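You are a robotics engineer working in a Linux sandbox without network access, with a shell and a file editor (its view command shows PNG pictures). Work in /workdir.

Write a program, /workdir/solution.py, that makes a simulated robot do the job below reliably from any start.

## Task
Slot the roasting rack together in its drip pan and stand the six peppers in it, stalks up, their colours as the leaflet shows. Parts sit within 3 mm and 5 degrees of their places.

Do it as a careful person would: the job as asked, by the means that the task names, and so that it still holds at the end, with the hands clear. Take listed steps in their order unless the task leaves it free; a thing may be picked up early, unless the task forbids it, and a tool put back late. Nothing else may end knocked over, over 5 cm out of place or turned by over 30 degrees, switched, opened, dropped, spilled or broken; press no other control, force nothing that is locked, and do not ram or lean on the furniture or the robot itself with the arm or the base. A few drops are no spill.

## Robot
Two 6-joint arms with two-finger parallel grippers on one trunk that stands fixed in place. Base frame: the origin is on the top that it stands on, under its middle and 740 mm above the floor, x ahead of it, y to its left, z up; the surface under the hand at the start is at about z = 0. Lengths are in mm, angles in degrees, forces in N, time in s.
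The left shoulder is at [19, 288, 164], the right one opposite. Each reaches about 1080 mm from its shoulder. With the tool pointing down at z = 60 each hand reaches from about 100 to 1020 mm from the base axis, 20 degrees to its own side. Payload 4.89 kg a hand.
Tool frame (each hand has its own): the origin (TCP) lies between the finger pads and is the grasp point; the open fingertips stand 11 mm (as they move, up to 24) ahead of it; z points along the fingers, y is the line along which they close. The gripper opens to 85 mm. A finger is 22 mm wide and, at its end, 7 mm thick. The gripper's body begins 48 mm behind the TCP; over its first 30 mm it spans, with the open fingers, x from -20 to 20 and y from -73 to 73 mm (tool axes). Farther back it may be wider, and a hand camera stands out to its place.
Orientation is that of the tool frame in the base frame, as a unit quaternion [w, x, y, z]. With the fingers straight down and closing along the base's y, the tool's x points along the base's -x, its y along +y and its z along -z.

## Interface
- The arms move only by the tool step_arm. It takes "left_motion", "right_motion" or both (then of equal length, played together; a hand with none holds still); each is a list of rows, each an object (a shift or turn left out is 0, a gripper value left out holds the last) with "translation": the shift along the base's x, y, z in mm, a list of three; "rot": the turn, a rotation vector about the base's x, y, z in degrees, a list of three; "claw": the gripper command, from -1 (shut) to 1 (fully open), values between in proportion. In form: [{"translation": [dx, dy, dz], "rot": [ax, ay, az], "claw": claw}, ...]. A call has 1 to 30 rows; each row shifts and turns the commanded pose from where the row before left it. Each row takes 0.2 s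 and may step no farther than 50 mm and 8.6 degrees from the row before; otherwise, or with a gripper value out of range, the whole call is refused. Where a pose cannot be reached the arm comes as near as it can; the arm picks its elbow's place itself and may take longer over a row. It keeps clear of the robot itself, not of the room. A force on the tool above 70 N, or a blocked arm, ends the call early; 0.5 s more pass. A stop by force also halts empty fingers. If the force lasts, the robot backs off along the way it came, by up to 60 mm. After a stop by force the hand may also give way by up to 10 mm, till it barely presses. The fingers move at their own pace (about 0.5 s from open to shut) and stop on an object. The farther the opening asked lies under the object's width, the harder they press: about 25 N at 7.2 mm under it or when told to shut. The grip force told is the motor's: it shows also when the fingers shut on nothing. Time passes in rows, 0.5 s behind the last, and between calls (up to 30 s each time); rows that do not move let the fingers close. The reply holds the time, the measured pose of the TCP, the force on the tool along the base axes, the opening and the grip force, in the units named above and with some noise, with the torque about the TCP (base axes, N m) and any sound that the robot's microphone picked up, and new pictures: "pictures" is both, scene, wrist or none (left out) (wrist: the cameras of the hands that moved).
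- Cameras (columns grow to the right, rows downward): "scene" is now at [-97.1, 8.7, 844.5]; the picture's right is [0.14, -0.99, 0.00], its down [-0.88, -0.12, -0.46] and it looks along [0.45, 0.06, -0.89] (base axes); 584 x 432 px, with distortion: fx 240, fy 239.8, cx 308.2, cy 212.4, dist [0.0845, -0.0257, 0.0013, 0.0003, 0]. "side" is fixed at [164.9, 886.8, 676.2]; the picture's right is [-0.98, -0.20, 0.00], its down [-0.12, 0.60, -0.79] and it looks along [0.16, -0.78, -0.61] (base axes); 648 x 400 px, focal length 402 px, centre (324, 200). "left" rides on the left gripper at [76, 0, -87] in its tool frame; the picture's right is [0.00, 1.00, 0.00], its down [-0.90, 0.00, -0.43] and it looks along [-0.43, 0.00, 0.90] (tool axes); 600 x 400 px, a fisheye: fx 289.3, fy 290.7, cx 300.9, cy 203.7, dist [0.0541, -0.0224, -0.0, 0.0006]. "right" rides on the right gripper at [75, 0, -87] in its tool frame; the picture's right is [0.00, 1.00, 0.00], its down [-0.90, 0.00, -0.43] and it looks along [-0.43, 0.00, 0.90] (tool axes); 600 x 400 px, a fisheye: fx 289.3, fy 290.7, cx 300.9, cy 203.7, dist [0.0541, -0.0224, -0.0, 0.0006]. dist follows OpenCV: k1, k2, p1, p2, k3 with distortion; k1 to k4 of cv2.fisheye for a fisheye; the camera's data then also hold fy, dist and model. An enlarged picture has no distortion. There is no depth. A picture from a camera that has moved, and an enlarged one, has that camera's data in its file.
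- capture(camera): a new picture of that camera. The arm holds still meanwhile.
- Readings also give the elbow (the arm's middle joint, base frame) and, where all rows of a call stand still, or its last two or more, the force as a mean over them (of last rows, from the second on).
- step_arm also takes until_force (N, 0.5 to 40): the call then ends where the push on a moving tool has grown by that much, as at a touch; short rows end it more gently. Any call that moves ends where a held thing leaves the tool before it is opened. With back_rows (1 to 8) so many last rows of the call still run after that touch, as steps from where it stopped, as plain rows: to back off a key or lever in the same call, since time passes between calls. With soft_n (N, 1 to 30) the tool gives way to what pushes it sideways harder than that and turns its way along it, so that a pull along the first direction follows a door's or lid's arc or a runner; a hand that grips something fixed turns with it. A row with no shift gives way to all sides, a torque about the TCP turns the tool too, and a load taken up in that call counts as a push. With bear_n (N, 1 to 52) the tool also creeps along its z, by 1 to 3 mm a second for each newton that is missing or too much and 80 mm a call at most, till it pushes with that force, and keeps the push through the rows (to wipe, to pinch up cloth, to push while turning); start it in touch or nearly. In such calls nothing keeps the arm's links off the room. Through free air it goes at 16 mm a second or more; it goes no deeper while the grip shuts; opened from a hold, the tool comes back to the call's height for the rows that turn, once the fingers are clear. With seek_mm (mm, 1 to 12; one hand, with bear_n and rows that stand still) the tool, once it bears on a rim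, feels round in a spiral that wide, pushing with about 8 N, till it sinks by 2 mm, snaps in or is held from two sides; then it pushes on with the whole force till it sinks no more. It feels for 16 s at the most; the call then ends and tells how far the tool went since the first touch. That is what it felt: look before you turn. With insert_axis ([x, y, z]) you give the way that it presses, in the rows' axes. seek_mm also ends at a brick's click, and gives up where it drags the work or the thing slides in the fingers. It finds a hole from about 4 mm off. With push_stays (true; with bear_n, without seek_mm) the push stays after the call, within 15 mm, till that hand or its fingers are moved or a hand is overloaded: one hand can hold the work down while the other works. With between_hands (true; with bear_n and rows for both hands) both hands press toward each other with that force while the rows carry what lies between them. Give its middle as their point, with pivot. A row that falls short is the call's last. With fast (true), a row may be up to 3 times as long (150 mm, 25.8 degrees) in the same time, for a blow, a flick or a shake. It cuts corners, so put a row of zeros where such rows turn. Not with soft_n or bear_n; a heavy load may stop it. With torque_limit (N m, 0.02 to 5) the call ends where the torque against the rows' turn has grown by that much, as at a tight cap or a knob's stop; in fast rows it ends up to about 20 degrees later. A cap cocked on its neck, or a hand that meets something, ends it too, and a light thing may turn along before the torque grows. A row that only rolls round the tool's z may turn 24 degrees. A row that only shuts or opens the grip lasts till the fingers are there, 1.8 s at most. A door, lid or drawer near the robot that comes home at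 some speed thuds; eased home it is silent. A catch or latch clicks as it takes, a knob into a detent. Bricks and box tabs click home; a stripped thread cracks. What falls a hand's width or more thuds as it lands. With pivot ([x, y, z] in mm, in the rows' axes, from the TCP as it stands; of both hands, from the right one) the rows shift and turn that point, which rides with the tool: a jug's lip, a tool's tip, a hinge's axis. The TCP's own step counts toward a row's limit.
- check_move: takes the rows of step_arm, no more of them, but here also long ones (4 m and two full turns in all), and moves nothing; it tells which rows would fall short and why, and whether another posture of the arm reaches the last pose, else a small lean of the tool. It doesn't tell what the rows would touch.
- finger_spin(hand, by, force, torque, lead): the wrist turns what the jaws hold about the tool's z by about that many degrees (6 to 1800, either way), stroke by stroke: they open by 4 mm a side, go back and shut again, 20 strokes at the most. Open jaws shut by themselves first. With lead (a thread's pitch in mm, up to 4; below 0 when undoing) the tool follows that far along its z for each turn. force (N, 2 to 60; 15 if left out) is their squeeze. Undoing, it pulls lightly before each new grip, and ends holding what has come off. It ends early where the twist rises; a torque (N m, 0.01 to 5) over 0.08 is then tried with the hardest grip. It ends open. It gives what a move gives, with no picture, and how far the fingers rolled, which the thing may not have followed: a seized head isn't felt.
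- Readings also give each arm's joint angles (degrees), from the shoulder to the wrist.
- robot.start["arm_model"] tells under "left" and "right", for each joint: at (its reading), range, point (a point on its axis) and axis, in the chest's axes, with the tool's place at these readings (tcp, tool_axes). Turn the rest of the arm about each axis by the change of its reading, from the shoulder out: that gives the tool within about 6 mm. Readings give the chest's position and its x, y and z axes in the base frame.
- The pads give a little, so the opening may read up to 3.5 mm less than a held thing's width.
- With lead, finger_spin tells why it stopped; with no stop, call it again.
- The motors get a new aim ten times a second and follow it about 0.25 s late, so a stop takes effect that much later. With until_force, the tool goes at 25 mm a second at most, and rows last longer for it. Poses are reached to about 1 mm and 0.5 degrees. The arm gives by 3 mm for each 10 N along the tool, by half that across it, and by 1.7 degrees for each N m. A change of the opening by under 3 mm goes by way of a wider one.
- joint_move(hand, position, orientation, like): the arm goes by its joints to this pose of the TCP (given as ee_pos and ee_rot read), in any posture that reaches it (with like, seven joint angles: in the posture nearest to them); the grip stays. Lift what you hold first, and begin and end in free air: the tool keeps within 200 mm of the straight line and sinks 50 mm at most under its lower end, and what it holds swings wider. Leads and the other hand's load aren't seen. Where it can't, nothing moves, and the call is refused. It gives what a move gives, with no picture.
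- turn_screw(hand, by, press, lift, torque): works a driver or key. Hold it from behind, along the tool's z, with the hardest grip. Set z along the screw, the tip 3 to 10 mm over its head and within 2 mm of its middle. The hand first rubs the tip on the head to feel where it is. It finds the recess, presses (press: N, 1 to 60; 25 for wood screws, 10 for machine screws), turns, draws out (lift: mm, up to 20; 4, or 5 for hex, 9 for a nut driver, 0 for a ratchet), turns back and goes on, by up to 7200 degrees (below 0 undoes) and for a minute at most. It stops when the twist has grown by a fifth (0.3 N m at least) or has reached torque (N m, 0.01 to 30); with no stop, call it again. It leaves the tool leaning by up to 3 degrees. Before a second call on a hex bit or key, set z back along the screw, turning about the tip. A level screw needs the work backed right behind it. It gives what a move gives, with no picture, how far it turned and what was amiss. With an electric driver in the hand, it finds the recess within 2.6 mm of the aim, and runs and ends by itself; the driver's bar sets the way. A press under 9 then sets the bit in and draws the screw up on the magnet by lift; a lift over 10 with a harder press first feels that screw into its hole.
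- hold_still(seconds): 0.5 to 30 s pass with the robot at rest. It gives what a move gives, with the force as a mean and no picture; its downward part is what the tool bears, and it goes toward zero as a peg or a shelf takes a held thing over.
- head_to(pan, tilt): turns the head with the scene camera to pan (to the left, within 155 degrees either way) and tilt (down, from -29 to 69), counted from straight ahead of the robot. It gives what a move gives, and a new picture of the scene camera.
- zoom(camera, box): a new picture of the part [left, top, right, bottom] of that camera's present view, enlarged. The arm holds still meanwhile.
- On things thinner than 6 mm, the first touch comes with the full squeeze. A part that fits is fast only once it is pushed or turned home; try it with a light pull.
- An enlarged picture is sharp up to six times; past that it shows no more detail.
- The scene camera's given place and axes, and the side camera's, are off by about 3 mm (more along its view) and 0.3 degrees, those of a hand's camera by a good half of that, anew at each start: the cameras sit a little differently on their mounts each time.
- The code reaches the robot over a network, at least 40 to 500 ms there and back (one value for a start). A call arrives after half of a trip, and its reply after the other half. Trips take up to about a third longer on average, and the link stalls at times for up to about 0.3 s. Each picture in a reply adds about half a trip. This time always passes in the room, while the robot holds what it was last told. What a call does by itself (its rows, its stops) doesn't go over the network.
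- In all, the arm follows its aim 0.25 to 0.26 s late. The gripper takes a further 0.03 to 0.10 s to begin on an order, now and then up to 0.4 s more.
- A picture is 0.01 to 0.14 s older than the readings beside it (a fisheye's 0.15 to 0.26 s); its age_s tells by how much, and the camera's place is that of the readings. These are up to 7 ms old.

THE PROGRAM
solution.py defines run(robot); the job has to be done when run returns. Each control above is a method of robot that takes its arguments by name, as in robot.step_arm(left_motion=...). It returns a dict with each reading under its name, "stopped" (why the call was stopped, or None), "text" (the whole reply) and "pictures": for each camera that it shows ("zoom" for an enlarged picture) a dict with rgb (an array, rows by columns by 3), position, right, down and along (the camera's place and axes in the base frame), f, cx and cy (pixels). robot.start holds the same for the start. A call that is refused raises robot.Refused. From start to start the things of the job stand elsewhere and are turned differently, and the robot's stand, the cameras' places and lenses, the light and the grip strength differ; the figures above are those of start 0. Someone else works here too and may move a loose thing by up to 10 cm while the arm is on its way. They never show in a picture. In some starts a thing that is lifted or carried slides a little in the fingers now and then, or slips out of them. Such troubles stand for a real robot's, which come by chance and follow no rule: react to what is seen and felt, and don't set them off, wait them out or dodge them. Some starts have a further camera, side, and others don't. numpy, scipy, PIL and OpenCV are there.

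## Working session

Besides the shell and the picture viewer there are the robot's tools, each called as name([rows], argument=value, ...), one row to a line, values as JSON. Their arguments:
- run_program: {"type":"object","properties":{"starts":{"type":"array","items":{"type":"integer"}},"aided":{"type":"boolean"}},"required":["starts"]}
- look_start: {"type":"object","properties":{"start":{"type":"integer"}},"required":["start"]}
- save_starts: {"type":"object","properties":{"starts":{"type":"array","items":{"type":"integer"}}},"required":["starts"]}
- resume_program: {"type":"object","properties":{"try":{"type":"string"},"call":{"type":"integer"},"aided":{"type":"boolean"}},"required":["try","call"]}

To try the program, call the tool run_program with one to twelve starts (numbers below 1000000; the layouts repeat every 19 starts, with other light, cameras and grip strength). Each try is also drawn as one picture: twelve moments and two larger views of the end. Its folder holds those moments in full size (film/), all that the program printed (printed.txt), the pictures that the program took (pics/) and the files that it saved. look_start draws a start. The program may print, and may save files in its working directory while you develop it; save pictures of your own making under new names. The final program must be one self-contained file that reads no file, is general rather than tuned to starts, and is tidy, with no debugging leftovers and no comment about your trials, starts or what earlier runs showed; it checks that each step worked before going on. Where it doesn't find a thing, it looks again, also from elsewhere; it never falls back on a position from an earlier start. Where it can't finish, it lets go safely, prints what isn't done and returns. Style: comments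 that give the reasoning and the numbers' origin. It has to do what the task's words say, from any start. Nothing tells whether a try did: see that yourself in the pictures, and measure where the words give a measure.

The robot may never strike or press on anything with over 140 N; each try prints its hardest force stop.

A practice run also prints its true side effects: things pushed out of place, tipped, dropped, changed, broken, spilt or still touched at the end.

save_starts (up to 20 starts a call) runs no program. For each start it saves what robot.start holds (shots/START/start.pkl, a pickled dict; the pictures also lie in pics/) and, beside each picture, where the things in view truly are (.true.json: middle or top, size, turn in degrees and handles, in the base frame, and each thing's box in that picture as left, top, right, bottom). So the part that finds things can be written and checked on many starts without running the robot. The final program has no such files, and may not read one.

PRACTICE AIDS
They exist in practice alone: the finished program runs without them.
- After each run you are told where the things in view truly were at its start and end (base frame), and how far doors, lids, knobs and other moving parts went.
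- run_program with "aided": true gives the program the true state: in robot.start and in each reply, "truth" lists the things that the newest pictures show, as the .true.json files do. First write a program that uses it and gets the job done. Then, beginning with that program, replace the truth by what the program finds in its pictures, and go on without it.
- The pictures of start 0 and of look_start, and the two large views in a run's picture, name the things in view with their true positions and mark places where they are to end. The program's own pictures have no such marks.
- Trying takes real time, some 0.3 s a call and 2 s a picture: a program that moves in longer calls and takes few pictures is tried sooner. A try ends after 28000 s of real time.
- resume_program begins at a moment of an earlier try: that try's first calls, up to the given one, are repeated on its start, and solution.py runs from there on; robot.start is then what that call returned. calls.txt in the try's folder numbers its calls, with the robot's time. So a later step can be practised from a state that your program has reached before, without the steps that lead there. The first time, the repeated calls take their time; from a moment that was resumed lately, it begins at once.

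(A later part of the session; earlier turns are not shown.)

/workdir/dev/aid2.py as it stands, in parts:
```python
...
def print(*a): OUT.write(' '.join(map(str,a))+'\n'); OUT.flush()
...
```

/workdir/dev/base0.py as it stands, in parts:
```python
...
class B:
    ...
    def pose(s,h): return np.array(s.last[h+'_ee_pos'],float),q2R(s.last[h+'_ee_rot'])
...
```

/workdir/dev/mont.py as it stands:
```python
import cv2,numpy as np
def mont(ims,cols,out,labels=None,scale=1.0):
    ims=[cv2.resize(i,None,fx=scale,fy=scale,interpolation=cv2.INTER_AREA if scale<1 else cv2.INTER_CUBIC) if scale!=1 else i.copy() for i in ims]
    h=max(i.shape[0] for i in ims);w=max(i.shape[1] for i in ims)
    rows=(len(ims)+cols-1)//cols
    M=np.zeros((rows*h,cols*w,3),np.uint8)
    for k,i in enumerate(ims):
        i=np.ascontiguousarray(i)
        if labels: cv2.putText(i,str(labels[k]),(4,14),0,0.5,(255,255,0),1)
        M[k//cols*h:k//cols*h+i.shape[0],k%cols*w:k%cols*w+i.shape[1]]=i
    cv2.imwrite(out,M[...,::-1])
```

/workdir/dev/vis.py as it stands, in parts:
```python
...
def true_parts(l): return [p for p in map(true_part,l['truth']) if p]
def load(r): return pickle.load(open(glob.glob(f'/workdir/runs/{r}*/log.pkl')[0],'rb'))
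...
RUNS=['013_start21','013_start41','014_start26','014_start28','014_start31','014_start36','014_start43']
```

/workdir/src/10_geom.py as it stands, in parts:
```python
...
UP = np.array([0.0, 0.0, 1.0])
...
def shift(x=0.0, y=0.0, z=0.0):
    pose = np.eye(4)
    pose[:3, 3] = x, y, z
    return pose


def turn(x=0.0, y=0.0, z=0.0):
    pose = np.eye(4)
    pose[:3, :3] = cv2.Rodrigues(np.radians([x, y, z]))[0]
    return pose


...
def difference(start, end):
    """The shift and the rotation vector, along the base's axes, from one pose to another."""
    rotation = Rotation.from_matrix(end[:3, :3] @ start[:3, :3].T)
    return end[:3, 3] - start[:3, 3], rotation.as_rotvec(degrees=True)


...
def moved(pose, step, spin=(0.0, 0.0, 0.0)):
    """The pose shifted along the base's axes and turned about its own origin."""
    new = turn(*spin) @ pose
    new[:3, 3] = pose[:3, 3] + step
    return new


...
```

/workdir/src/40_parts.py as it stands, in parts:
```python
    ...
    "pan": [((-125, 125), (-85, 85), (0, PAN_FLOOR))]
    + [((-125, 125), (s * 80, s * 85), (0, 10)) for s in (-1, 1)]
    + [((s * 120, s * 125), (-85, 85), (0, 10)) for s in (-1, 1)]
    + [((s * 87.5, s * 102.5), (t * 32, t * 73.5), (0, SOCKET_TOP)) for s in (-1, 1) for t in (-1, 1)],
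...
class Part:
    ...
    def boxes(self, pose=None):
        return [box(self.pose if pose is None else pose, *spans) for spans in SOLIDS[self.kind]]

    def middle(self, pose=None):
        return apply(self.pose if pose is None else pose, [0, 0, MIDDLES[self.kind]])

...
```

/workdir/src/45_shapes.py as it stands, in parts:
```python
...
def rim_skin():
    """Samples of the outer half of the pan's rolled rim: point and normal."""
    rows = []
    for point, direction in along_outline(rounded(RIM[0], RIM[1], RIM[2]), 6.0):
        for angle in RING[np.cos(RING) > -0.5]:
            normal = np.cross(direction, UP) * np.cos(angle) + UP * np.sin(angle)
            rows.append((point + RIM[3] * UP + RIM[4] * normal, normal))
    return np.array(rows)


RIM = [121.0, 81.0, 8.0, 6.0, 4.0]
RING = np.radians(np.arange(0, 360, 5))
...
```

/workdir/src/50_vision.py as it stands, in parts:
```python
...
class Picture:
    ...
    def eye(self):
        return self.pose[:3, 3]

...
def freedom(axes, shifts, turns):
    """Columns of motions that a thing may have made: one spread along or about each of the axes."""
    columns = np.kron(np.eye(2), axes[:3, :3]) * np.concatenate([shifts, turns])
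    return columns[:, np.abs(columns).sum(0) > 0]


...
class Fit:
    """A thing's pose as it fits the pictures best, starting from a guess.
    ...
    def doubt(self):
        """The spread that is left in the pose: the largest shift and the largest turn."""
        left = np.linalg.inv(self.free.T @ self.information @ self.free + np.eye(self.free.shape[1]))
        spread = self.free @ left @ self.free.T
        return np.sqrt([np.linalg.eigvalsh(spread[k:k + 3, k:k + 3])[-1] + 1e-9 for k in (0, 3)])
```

```bash
cd /workdir; python3 - <<'EOF'
s=open('src/45_shapes.py').read()
s=s.replace("RIM = [121.0, 81.0, 8.0, 6.0, 4.0]","RIM = [123.2, 83.2, 10.0, 10.7, 2.0]").replace("RING[np.cos(RING) > -0.5]","np.radians(np.arange(-5, 90, 5))")
open('src/45_shapes.py','w').write(s)
s=open('src/40_parts.py').read()
s=s.replace("(s * 80, s * 85), (0, 10))","(s * 80, s * 85), (0, 12.5))").replace("(-85, 85), (0, 10)) for s","(-85, 85), (0, 12.5)) for s")
open('src/40_parts.py','w').write(s)
EOF
cat >> src/50_vision.py <<'EOF'


def calibrate(pan, views, boxes):
    """Corrects the hand cameras' poses and the pan's so that all views of the pan agree.

    views: for each camera, its pictures. Returns each camera's correction and the pan's doubt."""
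    mounts = {camera: np.eye(4) for camera in views}
    # The pan may lie anywhere on the table; a hand camera sits off by some 2 mm and 0.2 degrees.
    spreads = np.array([30.0, 30.0, 10.0] + [2.0, 2.0, 2.0, 0.2, 0.2, 0.2] * len(views))
    total = np.zeros(len(spreads))
    for slack in (4.0, 1.5, 1.0):
        normal, pull = np.diag(spreads ** -2), -total / spreads ** 2
        for k, (camera, pictures) in enumerate(views.items()):
            for picture in pictures:
                picture.pose = picture.stated @ mounts[camera]
                fit = Fit(pan, pan.pose, freedom(pan.pose, [slack] * 3, [0.4, 0.4, slack / 3]), [picture], boxes)
                if fit.support < 0.5:
                    continue
                seen = np.concatenate([pan.middle(fit.pose) - pan.middle(), difference(pan.pose, fit.pose)[1]])
                axes = picture.pose[:3, :3]
                effect = np.zeros((6, len(spreads)))
                effect[[0, 1, 5], [0, 1, 2]] = 1
                swing = np.radians(np.cross(axes.T, pan.middle() - picture.eye)).T
                effect[:, 3 + 6 * k:9 + 6 * k] = -np.block([[axes, swing], [0 * axes, axes]])
                normal += effect.T @ fit.information @ effect
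                pull += effect.T @ fit.information @ seen
        step = np.linalg.solve(normal, pull)
        total += step
        pan.pose = moved(pan.pose, [step[0], step[1], 0.0], step[2] * UP)
        for k, camera in enumerate(views):
            mounts[camera] = shift(*total[3 + 6 * k:6 + 6 * k]) @ turn(*total[6 + 6 * k:9 + 6 * k])
    for camera, pictures in views.items():
        for picture in pictures:
            picture.pose = picture.stated @ mounts[camera]
    return mounts
EOF
cat > dev/t3.py <<'EOF'
exec(open('/workdir/dev/vis.py').read())
M={}
for r in RUNS:
    L=load(r); P=true_parts(L[0]); pan=[p for p in P if p.kind=='pan'][0]; B=[b for p in P if p is not pan for b in p.boxes()]; old=pan.pose
    pan.pose=pan.pose@shift(3,-2)@turn(z=1)
    V={h:[picture(l) for l in L[:15] if l['hand']==h and l['tag'] in('calibrate','survey')] for h in('left','right')}
    t=time.time(); m=calibrate(pan,V,B); M[r]=(m,pan.pose)
    print(r,np.concatenate(difference(old,pan.pose))[[0,1,5]],*[np.concatenate(difference(np.eye(4),m[h])) for h in m],'%.1fs'%(time.time()-t))
    o=[]
    for l in L[15:23]:
        if l['hand']!='scene':
            f=Fit(pan,pan.pose,freedom(np.eye(4),[4,4,0],[0,0,1.5]),[picture(l,m[l['hand']])],B); d=difference(pan.pose,f.pose); o.append('%s(%.1f %.1f %.2f s%.2f n%d)'%(l['tag'][4:9],d[0][0],d[0][1],d[1][2],f.support,f.count))
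    print('   ',*o)
pickle.dump(M,open('dev/mounts.pkl','wb'))
EOF
python3 dev/t3.py
```

```text
013_start21 [ 0.3   0.32 -0.04] [ 0.6   0.58 -0.76 -0.02 -0.03  0.18] [ 1.8  -1.26  1.39 -0.05  0.03 -0.09] 3.2s
    pre(0.0 1.8 -0.03 s0.75 n82) lifte(0.1 1.4 -0.05 s0.74 n90) hover(-0.1 0.4 0.04 s0.78 n117) obser(-0.8 -0.6 0.10 s0.69 n49) obser(-0.2 0.4 -0.05 s0.70 n45) left(-0.4 0.1 0.03 s0.74 n132) left (-0.1 0.4 -0.06 s0.72 n51)
013_start41 [ 0.29 -0.33  0.25] [ 1.66 -0.53 -0.77  0.03 -0.12  0.07] [-0.62 -0.49 -0.72  0.08 -0.16 -0.01] 3.1s
    pre(-0.2 0.9 0.00 s0.81 n82) lifte(-0.1 0.2 0.04 s0.83 n72) hover(-0.1 -0.4 0.08 s0.80 n128) obser(-0.2 -1.6 0.09 s0.62 n40) obser(-0.5 -1.2 -0.17 s0.62 n39) left(-0.3 -0.4 0.11 s0.78 n123) left (-0.5 -1.2 -0.11 s0.67 n42)
014_start26 [ 0.1  -0.32  0.04] [ 2.6   0.7   0.35  0.05 -0.31 -0.08] [-0.98 -1.46  1.08  0.04  0.05  0.28] 2.7s
    pre(0.4 0.6 -0.04 s0.87 n74) lifte(0.5 0.4 -0.04 s0.87 n41) hover(-0.2 0.4 -0.11 s0.74 n113) obser(6.6 -0.1 -0.10 s0.55 n43) obser(6.2 -0.0 -0.03 s0.57 n42) left(-0.6 0.1 -0.03 s0.67 n105) left (-1.0 -0.3 -0.02 s0.51 n39)
014_start28 [ 0.12 -0.9  -0.46] [ 1.03  0.44 -0.88  0.09 -0.22  0.06] [ 1.29 -0.38  1.43 -0.05 -0.03 -0.09] 2.8s
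    pre(0.3 0.2 -0.01 s0.68 n39) lifte(-0.1 -0.2 0.09 s0.64 n45) hover(-0.1 1.1 -0.12 s0.73 n102) obser(-1.0 0.0 -0.03 s0.61 n63) obser(-0.0 0.1 -0.07 s0.60 n61) left(0.2 0.8 -0.19 s0.70 n104) left (0.3 0.1 -0.06 s0.75 n79)
014_start31 [ 0.35  0.35 -0.36] [ 2.15  0.56 -5.07 -0.06 -0.07  0.05] [ 1.56  0.26  4.59  0.17 -0.02 -0.16] 2.5s
    pre(-0.5 0.3 -0.04 s0.73 n13) lifte(-0.3 0.6 -0.13 s0.79 n21) hover(-0.2 -0.2 0.01 s0.66 n104) obser(-1.2 0.5 -0.07 s0.65 n108) obser(0.3 1.4 -0.11 s0.60 n101) left(-0.1 -0.4 0.00 s0.59 n96) left (0.4 1.5 -0.10 s0.73 n124)
014_start36 [ 0.5 -0.3  0. ] [ 1.72 -0.26  2.93  0.07 -0.07  0.04] [-0.75 -0.56 -2.34 -0.11  0.06 -0.16] 2.9s
    pre(-0.5 0.1 -0.01 s0.85 n48) lifte(-0.7 0.3 -0.09 s0.83 n39) hover(-0.6 -0.2 -0.10 s0.68 n98) obser(-5.6 -2.7 -0.13 s0.51 n43) obser(-5.1 -3.0 -0.05 s0.54 n45) left(-0.4 -0.5 -0.09 s0.53 n77) left (0.8 -0.1 -0.01 s0.51 n46)
014_start43 [0.98 0.28 0.14] [ 1.98 -0.78  3.09  0.06 -0.24 -0.1 ] [ 1.41  0.52 -0.59  0.04  0.02  0.11] 3.2s
    pre(-0.2 0.7 -0.10 s0.80 n97) lifte(-0.0 0.5 -0.11 s0.77 n59) hover(-0.3 0.2 -0.05 s0.78 n109) obser(-0.4 2.3 0.01 s0.51 n92) obser(-0.6 1.7 0.10 s0.55 n98) left(-0.0 0.2 -0.06 s0.78 n140) left (-0.6 1.8 0.10 s0.76 n138)
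```

```bash
cd /workdir && ls -la . src dev runs | head -120 && cat src/10_geom.py src/20_kin.py
```

```text
.:
total 84
drwxr-xr-x  8 agent agent  4096 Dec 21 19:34 .
drwxr-xr-x 22 root  root   4096 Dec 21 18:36 ..
-rw-r--r--  1 agent agent 24066 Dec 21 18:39 all.txt
drwxr-xr-x  2 agent agent  4096 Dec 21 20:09 dev
drwxr-xr-x  2 agent agent  4096 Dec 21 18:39 pics
drwxr-xr-x 25 agent agent  4096 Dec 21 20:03 runs
drwxr-xr-x 21 agent agent  4096 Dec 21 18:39 shots
-rw-r--r--  1 agent agent 24876 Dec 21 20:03 solution.py
drwxr-xr-x  2 agent agent  4096 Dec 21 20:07 src
drwxr-xr-x  3 agent agent  4096 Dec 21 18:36 start0

dev:
total 108
drwxr-xr-x 2 agent agent  4096 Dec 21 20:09 .
drwxr-xr-x 8 agent agent  4096 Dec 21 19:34 ..
-rw-r--r-- 1 agent agent  8303 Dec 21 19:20 aid1.py
-rw-r--r-- 1 agent agent 12635 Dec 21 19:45 aid2.py
-rw-r--r-- 1 agent agent  1833 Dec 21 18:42 base0.py
-rw-r--r-- 1 agent agent  3141 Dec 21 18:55 fitself.py
-rw-r--r-- 1 agent agent  1363 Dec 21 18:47 kin0.py
-rw-r--r-- 1 agent agent  2428 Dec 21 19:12 look1.py
-rw-r--r-- 1 agent agent   605 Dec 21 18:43 mont.py
-rw-r--r-- 1 agent agent  3661 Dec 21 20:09 mounts.pkl
-rw-r--r-- 1 agent agent  1260 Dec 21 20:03 probe2.py
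-rw-r--r-- 1 agent agent  1414 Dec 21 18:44 rect.py
-rw-r--r-- 1 agent agent   599 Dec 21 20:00 show.py
-rw-r--r-- 1 agent agent   655 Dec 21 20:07 t1.py
-rw-r--r-- 1 agent agent  2090 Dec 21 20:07 t2.py
-rw-r--r-- 1 agent agent   921 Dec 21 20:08 t3.py
-rw-r--r-- 1 agent agent  1230 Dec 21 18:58 t_kin.py
-rw-r--r-- 1 agent agent  1186 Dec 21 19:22 t_pep.py
-rw-r--r-- 1 agent agent  1443 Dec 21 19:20 t_plan.py
-rw-r--r-- 1 agent agent  1575 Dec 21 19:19 t_rail.py
-rw-r--r-- 1 agent agent  1197 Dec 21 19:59 t_reach.py
-rw-r--r-- 1 agent agent  2054 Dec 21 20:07 vis.py

runs:
total 100
drwxr-xr-x 25 agent agent 4096 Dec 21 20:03 .
drwxr-xr-x  8 agent agent 4096 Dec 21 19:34 ..
drwxr-xr-x  4 agent agent 4096 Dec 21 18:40 002_start0
drwxr-xr-x  4 agent agent 4096 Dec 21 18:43 003_start0
drwxr-xr-x  4 agent agent 4096 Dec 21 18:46 004_start2
drwxr-xr-x  4 agent agent 4096 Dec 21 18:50 005_start2
drwxr-xr-x  4 agent agent 4096 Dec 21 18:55 006_start2
drwxr-xr-x  4 agent agent 4096 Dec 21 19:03 007_start0
drwxr-xr-x  4 agent agent 4096 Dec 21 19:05 008_start0
drwxr-xr-x  4 agent agent 4096 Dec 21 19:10 009_start0
drwxr-xr-x  4 agent agent 4096 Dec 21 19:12 010_start0
drwxr-xr-x  4 agent agent 4096 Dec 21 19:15 011_start0
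drwxr-xr-x  4 agent agent 4096 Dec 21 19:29 012_start1
drwxr-xr-x  4 agent agent 4096 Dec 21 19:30 012_start9
drwxr-xr-x  4 agent agent 4096 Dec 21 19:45 013_start21
drwxr-xr-x  4 agent agent 4096 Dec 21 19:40 013_start41
drwxr-xr-x  4 agent agent 4096 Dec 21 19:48 014_start19
drwxr-xr-x  4 agent agent 4096 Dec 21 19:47 014_start20
drwxr-xr-x  4 agent agent 4096 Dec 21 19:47 014_start25
drwxr-xr-x  4 agent agent 4096 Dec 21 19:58 014_start26
drwxr-xr-x  4 agent agent 4096 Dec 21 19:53 014_start28
drwxr-xr-x  4 agent agent 4096 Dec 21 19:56 014_start31
drwxr-xr-x  4 agent agent 4096 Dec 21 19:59 014_start36
drwxr-xr-x  4 agent agent 4096 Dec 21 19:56 014_start43
drwxr-xr-x  4 agent agent 4096 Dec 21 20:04 015_start0

src:
total 60
drwxr-xr-x 2 agent agent  4096 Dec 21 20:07 .
drwxr-xr-x 8 agent agent  4096 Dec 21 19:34 ..
-rw-r--r-- 1 agent agent  3901 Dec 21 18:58 10_geom.py
-rw-r--r-- 1 agent agent 11495 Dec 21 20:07 20_kin.py
-rw-r--r-- 1 agent agent  5625 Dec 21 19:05 30_hand.py
-rw-r--r-- 1 agent agent  3375 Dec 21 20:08 40_parts.py
-rw-r--r-- 1 agent agent  5713 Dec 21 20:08 45_shapes.py
-rw-r--r-- 1 agent agent 13057 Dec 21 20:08 50_vision.py
import itertools

import cv2
import numpy as np
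from scipy import ndimage
from scipy.spatial.transform import Rotation

# --------------------------------------------------------------------------------------------
# Poses. Lengths are in mm and angles in degrees; a pose is a 4 x 4 matrix.
# --------------------------------------------------------------------------------------------

UP = np.array([0.0, 0.0, 1.0])
DOWN = np.diag([-1.0, 1.0, -1.0, 1.0])  # fingers straight down, closing along y


def shift(x=0.0, y=0.0, z=0.0):
    pose = np.eye(4)
    pose[:3, 3] = x, y, z
    return pose


def turn(x=0.0, y=0.0, z=0.0):
    pose = np.eye(4)
    pose[:3, :3] = cv2.Rodrigues(np.radians([x, y, z]))[0]
    return pose


def inverse(pose):
    back = np.eye(4)
    back[:3, :3] = pose[:3, :3].T
    back[:3, 3] = -pose[:3, :3].T @ pose[:3, 3]
    return back


def apply(pose, points):
    return np.asarray(points, float) @ pose[:3, :3].T + pose[:3, 3]


def unit(vector):
    vector = np.asarray(vector, float)
    return vector / np.maximum(np.linalg.norm(vector, axis=-1, keepdims=True), 1e-9)


def frame(origin, z_axis, x_hint):
    """The pose with this z axis whose x axis comes nearest to the hint."""
    z_axis = unit(z_axis)
    y_axis = unit(np.cross(z_axis, x_hint))
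    pose = shift(*origin)
    pose[:3, :3] = np.stack([np.cross(y_axis, z_axis), y_axis, z_axis], 1)
    return pose


def difference(start, end):
    """The shift and the rotation vector, along the base's axes, from one pose to another."""
    rotation = Rotation.from_matrix(end[:3, :3] @ start[:3, :3].T)
    return end[:3, 3] - start[:3, 3], rotation.as_rotvec(degrees=True)


def apart(start, end):
    """The distance and the angle between two poses."""
    step, spin = difference(start, end)
    return float(np.linalg.norm(step)), float(np.linalg.norm(spin))


def moved(pose, step, spin=(0.0, 0.0, 0.0)):
    """The pose shifted along the base's axes and turned about its own origin."""
    new = turn(*spin) @ pose
    new[:3, 3] = pose[:3, 3] + step
    return new


def raised(pose, height):
    return shift(z=height) @ pose


def line(start, end, step_mm, step_deg):
    """Evenly spaced poses after start, up to and including end."""
    step, spin = difference(start, end)
    count = int(np.ceil(max(np.linalg.norm(step) / step_mm, np.linalg.norm(spin) / step_deg, 1e-6)))
    return [moved(start, step * k / count, spin * k / count) for k in range(1, count + 1)]


def heading(pose):
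    return float(np.degrees(np.arctan2(pose[1, 0], pose[0, 0])))


def lean(pose):
    """How far the pose's z axis is from pointing straight up."""
    return float(np.degrees(np.arccos(np.clip(pose[2, 2], -1.0, 1.0))))


def box(pose, x, y, z):
    """A solid box, given by its spans in the frame of pose, as (centre pose, half sizes)."""
    spans = np.array([x, y, z], float)
    return pose @ shift(*spans.mean(1)), np.abs(spans[:, 1] - spans[:, 0]) / 2


def box_distance(points, boxes):
    """The signed distance from each point to the nearest of the boxes."""
    nearest = np.full(points.shape[:-1], 1e4)
    for pose, half in boxes:
        out = np.abs((points - pose[:3, 3]) @ pose[:3, :3]) - half
        inside = np.minimum(out.max(-1), 0.0)
        nearest = np.minimum(nearest, np.linalg.norm(np.maximum(out, 0.0), axis=-1) + inside)
    return nearest


def hidden(eye, points, boxes):
    """Which of the points one of the boxes hides from the eye."""
    blocked = np.zeros(len(points), bool)
    for pose, half in boxes:
        origin = (eye - pose[:3, 3]) @ pose[:3, :3]
        ray = (points - eye) @ pose[:3, :3]
        ray[np.abs(ray) < 1e-9] = 1e-9
        low, high = (-half - origin) / ray, (half - origin) / ray
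        enter, leave = np.minimum(low, high).max(1), np.maximum(low, high).min(1)
        blocked |= (enter < leave) & (enter < 1.0) & (leave > 0.0)
    return blocked


# --------------------------------------------------------------------------------------------
# The arms: kinematics and clearance. The link lengths and joint ranges are those of
# robot.start["arm_model"]; the left arm is the right one mirrored in y.
# --------------------------------------------------------------------------------------------

SHOULDER = np.array([60.0, -420.0, 164.0])
UPPER_ARM, FOREARM, WRIST_OFFSET, WRIST_LINK, TOOL_LENGTH = 425.0, 392.0, 134.0, 100.0, 242.0
MIRROR = {"right": np.array([1.0, 1.0, 1.0]), "left": np.array([1.0, -1.0, 1.0])}
# Some degrees inside the real ranges; joint 5 also stays off 0, where the wrist is singular.
JOINT_LOW = np.array([-165.0, -90.0, 14.0, -60.0, 14.0, -170.0])
JOINT_HIGH = np.array([165.0, 105.0, 160.0, 267.0, 164.0, 170.0])
# Folded up over its own base, where an idle arm is out of the other's way and of the head's view.
PARKED = np.array([-12.0, -22.0, 82.0, 60.0, 90.0, 0.0])

CAMERA_IN_TOOL = frame([76.0, 0.0, -87.0], [-0.43, 0.0, 0.903], [0.0, 1.0, 0.0])
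FULL_OPENING = 85.0

LINKS = ("base", "shoulder", "upper", "elbow", "fore", "wrist1", "wrist2", "wrist3", "palm",
         "knuckles", "tips", "camera")
LINK_RADII = np.array([60.0, 60.0, 50.0, 55.0, 38.0, 40.0, 40.0, 40.0, 40.0, 22.0, 12.0, 20.0])
# The head's mast: its clamp at the origin, the bracket and the pole behind it.
MAST = np.array([[[0.0, 0.0, 0.0], [0.0, 0.0, 70.0]], [[20.0, 0.0, 80.0], [-100.0, 0.0, 80.0]],
                 [[-100.0, 0.0, 80.0], [-100.0, 0.0, 850.0]]])
MAST_RADII = np.array([55.0, 40.0, 40.0])
SELF_PAIRS = np.array([(a, b) for a in range(3) for b in range(5, 12)]
                      + [(0, 4), (1, 4), (4, 9), (4, 10), (4, 11)])
# check_move lets these capsules come to about 40 mm of each other, and the controller stops there.
SELF_MARGIN = 44.0


def skeleton(side, joints):
    """For rows of joint angles: the tool poses, and the ends of one capsule for each of LINKS."""
    q = np.radians(np.atleast_2d(joints)).T[:, :, None]
    out = np.concatenate([np.cos(q[0]), np.sin(q[0]), 0 * q[0]], 1)
    across = np.cross(UP, out)
    upper = out * np.sin(q[1]) + UP * np.cos(q[1])
    fore = out * np.sin(q[1] + q[2]) + UP * np.cos(q[1] + q[2])
    pitch = q[1] + q[2] - q[3]
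    link = out * np.cos(pitch) - UP * np.sin(pitch)
    z = across * np.cos(q[4]) - np.cross(link, across) * np.sin(q[4])
    x = -link * np.cos(q[5]) - np.cross(z, link) * np.sin(q[5])
    y = np.cross(z, x)
    base = SHOULDER + 0 * out
    shoulder = base + 138 * across
    elbow = base + 7 * across + UPPER_ARM * upper
    wrist1 = elbow + FOREARM * fore
    wrist2 = wrist1 + (WRIST_OFFSET - 7) * across
    wrist3 = wrist2 + WRIST_LINK * link
    tcp = wrist3 + TOOL_LENGTH * z
    capsules = np.array([
        (base - 164 * UP, base + 20 * UP), (shoulder - 100 * across, shoulder + 20 * across),
        (shoulder, shoulder + 400 * upper), (elbow + 20 * across, elbow + 140 * across),
        (elbow + 10 * fore, elbow + 390 * fore), (wrist1 - 20 * across, wrist1 + 120 * across),
        (wrist2 - 10 * link, wrist2 + 110 * link), (wrist3 - 20 * z, wrist3 + 100 * z),
        (wrist3 + 100 * z, tcp - 95 * z), (tcp - 65 * z - 50 * y, tcp - 65 * z + 50 * y),
        (tcp - 42 * y, tcp + 42 * y), (tcp + 82 * x - 98 * z, tcp + 30 * x - 130 * z)])
    sign = MIRROR[side]
    poses = np.tile(np.eye(4), (len(tcp), 1, 1))
    poses[:, :3] = np.stack([x, y * sign[1], z, tcp], 2) * sign[:, None]
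    return poses, capsules.transpose(2, 0, 1, 3) * sign


def solve_joints(side, pose):
    """The joint angles, elbow up and wrist unflipped, that give this tool pose, or None."""
    sign = MIRROR[side]
    x, z = pose[:3, 0] * sign, pose[:3, 2] * sign
    wrist = pose[:3, 3] * sign - TOOL_LENGTH * z - SHOULDER
    radius = np.hypot(wrist[0], wrist[1])
    if radius < WRIST_OFFSET + 15:
        return None
    pan = np.arctan2(wrist[1], wrist[0]) - np.arcsin(WRIST_OFFSET / radius)
    out = np.array([np.cos(pan), np.sin(pan), 0.0])
    across = np.array([-out[1], out[0], 0.0])
    pitch = np.arctan2(-z @ out, -z[2])
    link = out * np.cos(pitch) - UP * np.sin(pitch)
    reach, height = (wrist - WRIST_LINK * link) @ out, wrist[2] - WRIST_LINK * link[2]
    cosine = (reach ** 2 + height ** 2 - UPPER_ARM ** 2 - FOREARM ** 2) / (2 * UPPER_ARM * FOREARM)
    if abs(cosine) > 1:
        return None
    bend = np.arccos(cosine)
    lift = np.arctan2(reach, height) - np.arctan2(FOREARM * np.sin(bend), UPPER_ARM + FOREARM * cosine)
    side_axis = np.array([z[1] * link[2] - z[2] * link[1], z[2] * link[0] - z[0] * link[2],
                          z[0] * link[1] - z[1] * link[0]])
    joints = np.degrees([pan, lift, bend, lift + bend - pitch, np.arccos(np.clip(z @ across, -1, 1)),
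                         np.arctan2(-x @ side_axis, -x @ link)])
    joints[3] = (joints[3] + 76) % 360 - 76
    return joints if np.all(joints >= JOINT_LOW) and np.all(joints <= JOINT_HIGH) else None


def segment_distance(first, second):
    """The distances between segments, each given by its two ends in the second last axis."""
    u, v = first[..., 1, :] - first[..., 0, :], second[..., 1, :] - second[..., 0, :]
    w = first[..., 0, :] - second[..., 0, :]
    uu, vv, uv = (u * u).sum(-1) + 1e-9, (v * v).sum(-1) + 1e-9, (u * v).sum(-1)
    uw, vw = (u * w).sum(-1), (v * w).sum(-1)
    s = np.clip((uv * vw - vv * uw) / (uu * vv - uv * uv + 1e-6), 0, 1)
    t = np.clip((uv * s + vw) / vv, 0, 1)
    s = np.clip((uv * t - uw) / uu, 0, 1)
    return np.linalg.norm(w + s[..., None] * u - t[..., None] * v, axis=-1)


def finger_pivot(opening):
    """Where a finger hinges on its 57.5 mm link, along the tool's z; its tip is 44.5 mm farther.

    This gives the stated 11 mm ahead of the TCP when open and 24 mm when shut."""
    return -77.5 + np.sqrt(57.5 ** 2 - (opening / 2 - 5.7) ** 2)


def fingertip(opening):
    return finger_pivot(opening) + 44.5


def gripper_balls(opening):
    """The gripper at this opening as balls (x, y, z, radius) in the tool frame."""
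    gap, pivot = opening / 2, finger_pivot(opening)
    share = 1 - opening / FULL_OPENING
    balls = [(x, gap + 3.7, z, 3.7) for x in (-7.5, 0, 7.5)
             for z in np.linspace(pivot + 8, pivot + 41.5, 7)]
    # The outer linkage runs from the finger's heel over the knuckle to the palm.
    corners = np.array([[gap + 8, pivot + 4], [gap + 25, pivot - 6],
                        [63 - 8 * share, -87 + 23 * share], [31, -84]])
    for a, b in zip(corners, corners[1:]):
        balls += [(x, y, z, 8.0) for x in (-7, 7) for y, z in np.linspace(a, b, 4)]
    balls += [(x, y, z, 6.0) for x in (-14, 0, 14)
              for y, z in np.linspace([gap + 7.5, pivot], [13, -77], 6)]
    balls += [(x, -y, z, r) for x, y, z, r in balls]
    balls += [(x, y, -80, 17.0) for x in (-12, 12) for y in (-24, 0, 24)]
    balls += [(0, 0, -105, 42.0), (0, 0, -135, 40.0), (-42, 0, -113, 26.0), (83, 0, -100, 22.0),
              (55, 0, -120, 12.0)]
    return np.array(balls, float)


def arm_balls(side, joints, pose, opening):
    """A whole arm as balls in the base frame, for what it hides from the cameras."""
    capsules = skeleton(side, joints)[1][0]
    balls = [(*point, radius) for (a, b), radius in zip(capsules[:8], LINK_RADII + 5)
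             for point in np.linspace(a, b, 2 + int(np.linalg.norm(b - a) / 35))]
    gripper = gripper_balls(opening)
    gripper[:, :3] = apply(pose, gripper[:, :3])
    return np.vstack([balls, gripper])


def body_clearance(side, capsules, other):
    """How far an arm keeps from itself, the mast and the other arm's capsules, less the margin."""
    own = (segment_distance(capsules[:, SELF_PAIRS[:, 0]], capsules[:, SELF_PAIRS[:, 1]])
           - LINK_RADII[SELF_PAIRS].sum(1))
    own[:, -1] += 10  # the camera may come nearer to its own forearm
    fixed, radii = np.concatenate([MAST, other]), np.concatenate([MAST_RADII, LINK_RADII])
    rest = segment_distance(capsules[:, 1:, None], fixed) - radii - LINK_RADII[1:, None]
    return np.minimum(own.min(1), rest.min((1, 2)) + 8) - SELF_MARGIN


def room_clearance(poses, capsules, balls, boxes):
    """How far the hand's balls keep from the table and the boxes.

    The arm's links count as 20 mm thicker, and keep over the cloths that lie about (60 mm high)."""
    points = np.einsum("nij,mj->nmi", poses[:, :3, :3], balls[:, :3]) + poses[:, None, :3, 3]
    low, high = points.min((0, 1)) - 90, points.max((0, 1)) + 90
    near = [(pose, half) for pose, half in boxes
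            if np.all(np.abs(pose[:3, 3] - (low + high) / 2)
                      < (high - low) / 2 + np.abs(pose[:3, :3]) @ half)]
    hand = np.minimum(box_distance(points, near), points[..., 2]) - balls[:, 3]
    along = np.linspace(0, 1, 6)[:, None]
    links = capsules[:, 3:8, :1] * (1 - along) + capsules[:, 3:8, 1:] * along
    tall = [(pose, half) for pose, half in boxes if pose[2, 3] + np.abs(pose[2, :3]) @ half > 55]
    arm = np.minimum(box_distance(links, tall), links[..., 2] - 55) - LINK_RADII[3:8, None] - 20
    return np.minimum(hand.min(1), arm.min((1, 2)))


def joint_steps(start, end, step):
    """Evenly spaced joint angles after start; the big joints swing the hand most, so count more."""
    count = int(np.ceil(np.abs((end - start) * [2, 2, 1.6, 1, 1, 0.7]).max() / step + 1e-6))
    return np.linspace(start, end, count + 1)[1:]


def find_path(start, goal, clearance):
    """Corner points of a clear way through joint space (two random trees that meet), or None.

    Start and goal may be nearer to things than the way between them has to keep."""
    ends = np.array([start, goal])
    slack = np.minimum(clearance(ends) - 2.0, 0.0)

    def free(a, b):
        steps = joint_steps(a, b, 2.5)
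        away = np.abs(steps[:, None] - ends).max(2)
        allowed = (slack * np.clip(1.5 - away / 12.0, 0, 1)).min(1)
        return all(np.all(clearance(steps[k::4]) >= allowed[k::4]) for k in range(min(4, len(steps))))

    if free(start, goal):
        return [start, goal]
    random = np.random.default_rng(0)
    low = np.maximum(ends.min(0) - [30, 45, 55, 55, 40, 30], JOINT_LOW)
    high = np.minimum(ends.max(0) + [30, 15, 20, 40, 40, 30], JOINT_HIGH)
    trees = [[[start]], [[goal]]]
    for attempt in range(500):
        grown, other = trees[attempt % 2], trees[1 - attempt % 2]
        aim = random.uniform(low, high)
        branch = min(grown, key=lambda b: np.linalg.norm(b[-1] - aim))
        aim = branch[-1] + (aim - branch[-1]) * min(1.0, random.uniform(15, 70) / np.linalg.norm(aim - branch[-1]))
        if clearance(aim[None])[0] < 0 or not free(branch[-1], aim):
            continue
        grown.append(branch + [aim])
        meet = min(other, key=lambda b: np.linalg.norm(b[-1] - aim))
        if free(aim, meet[-1]):
            path = (grown[-1] + meet[::-1])[::1 - 2 * (attempt % 2)]
            return shorten(path, free, random)
    return None


def shorten(path, free, random):
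    """Cuts the corners of a path wherever the straight way is clear."""
    for _ in range(25):
        if len(path) < 3:
            break
        i, j = sorted(random.choice(len(path) - 1, 2, replace=False))
        a, b = (path[k] + (path[k + 1] - path[k]) * random.uniform() for k in (i, j))
        if free(a, b):
            path = path[:i + 1] + [a, b] + path[j + 1:]
    kept = [path[0]]
    for k in range(1, len(path) - 1):
        if not free(kept[-1], path[k + 1]):
            kept.append(path[k])
    return kept + [path[-1]]
```

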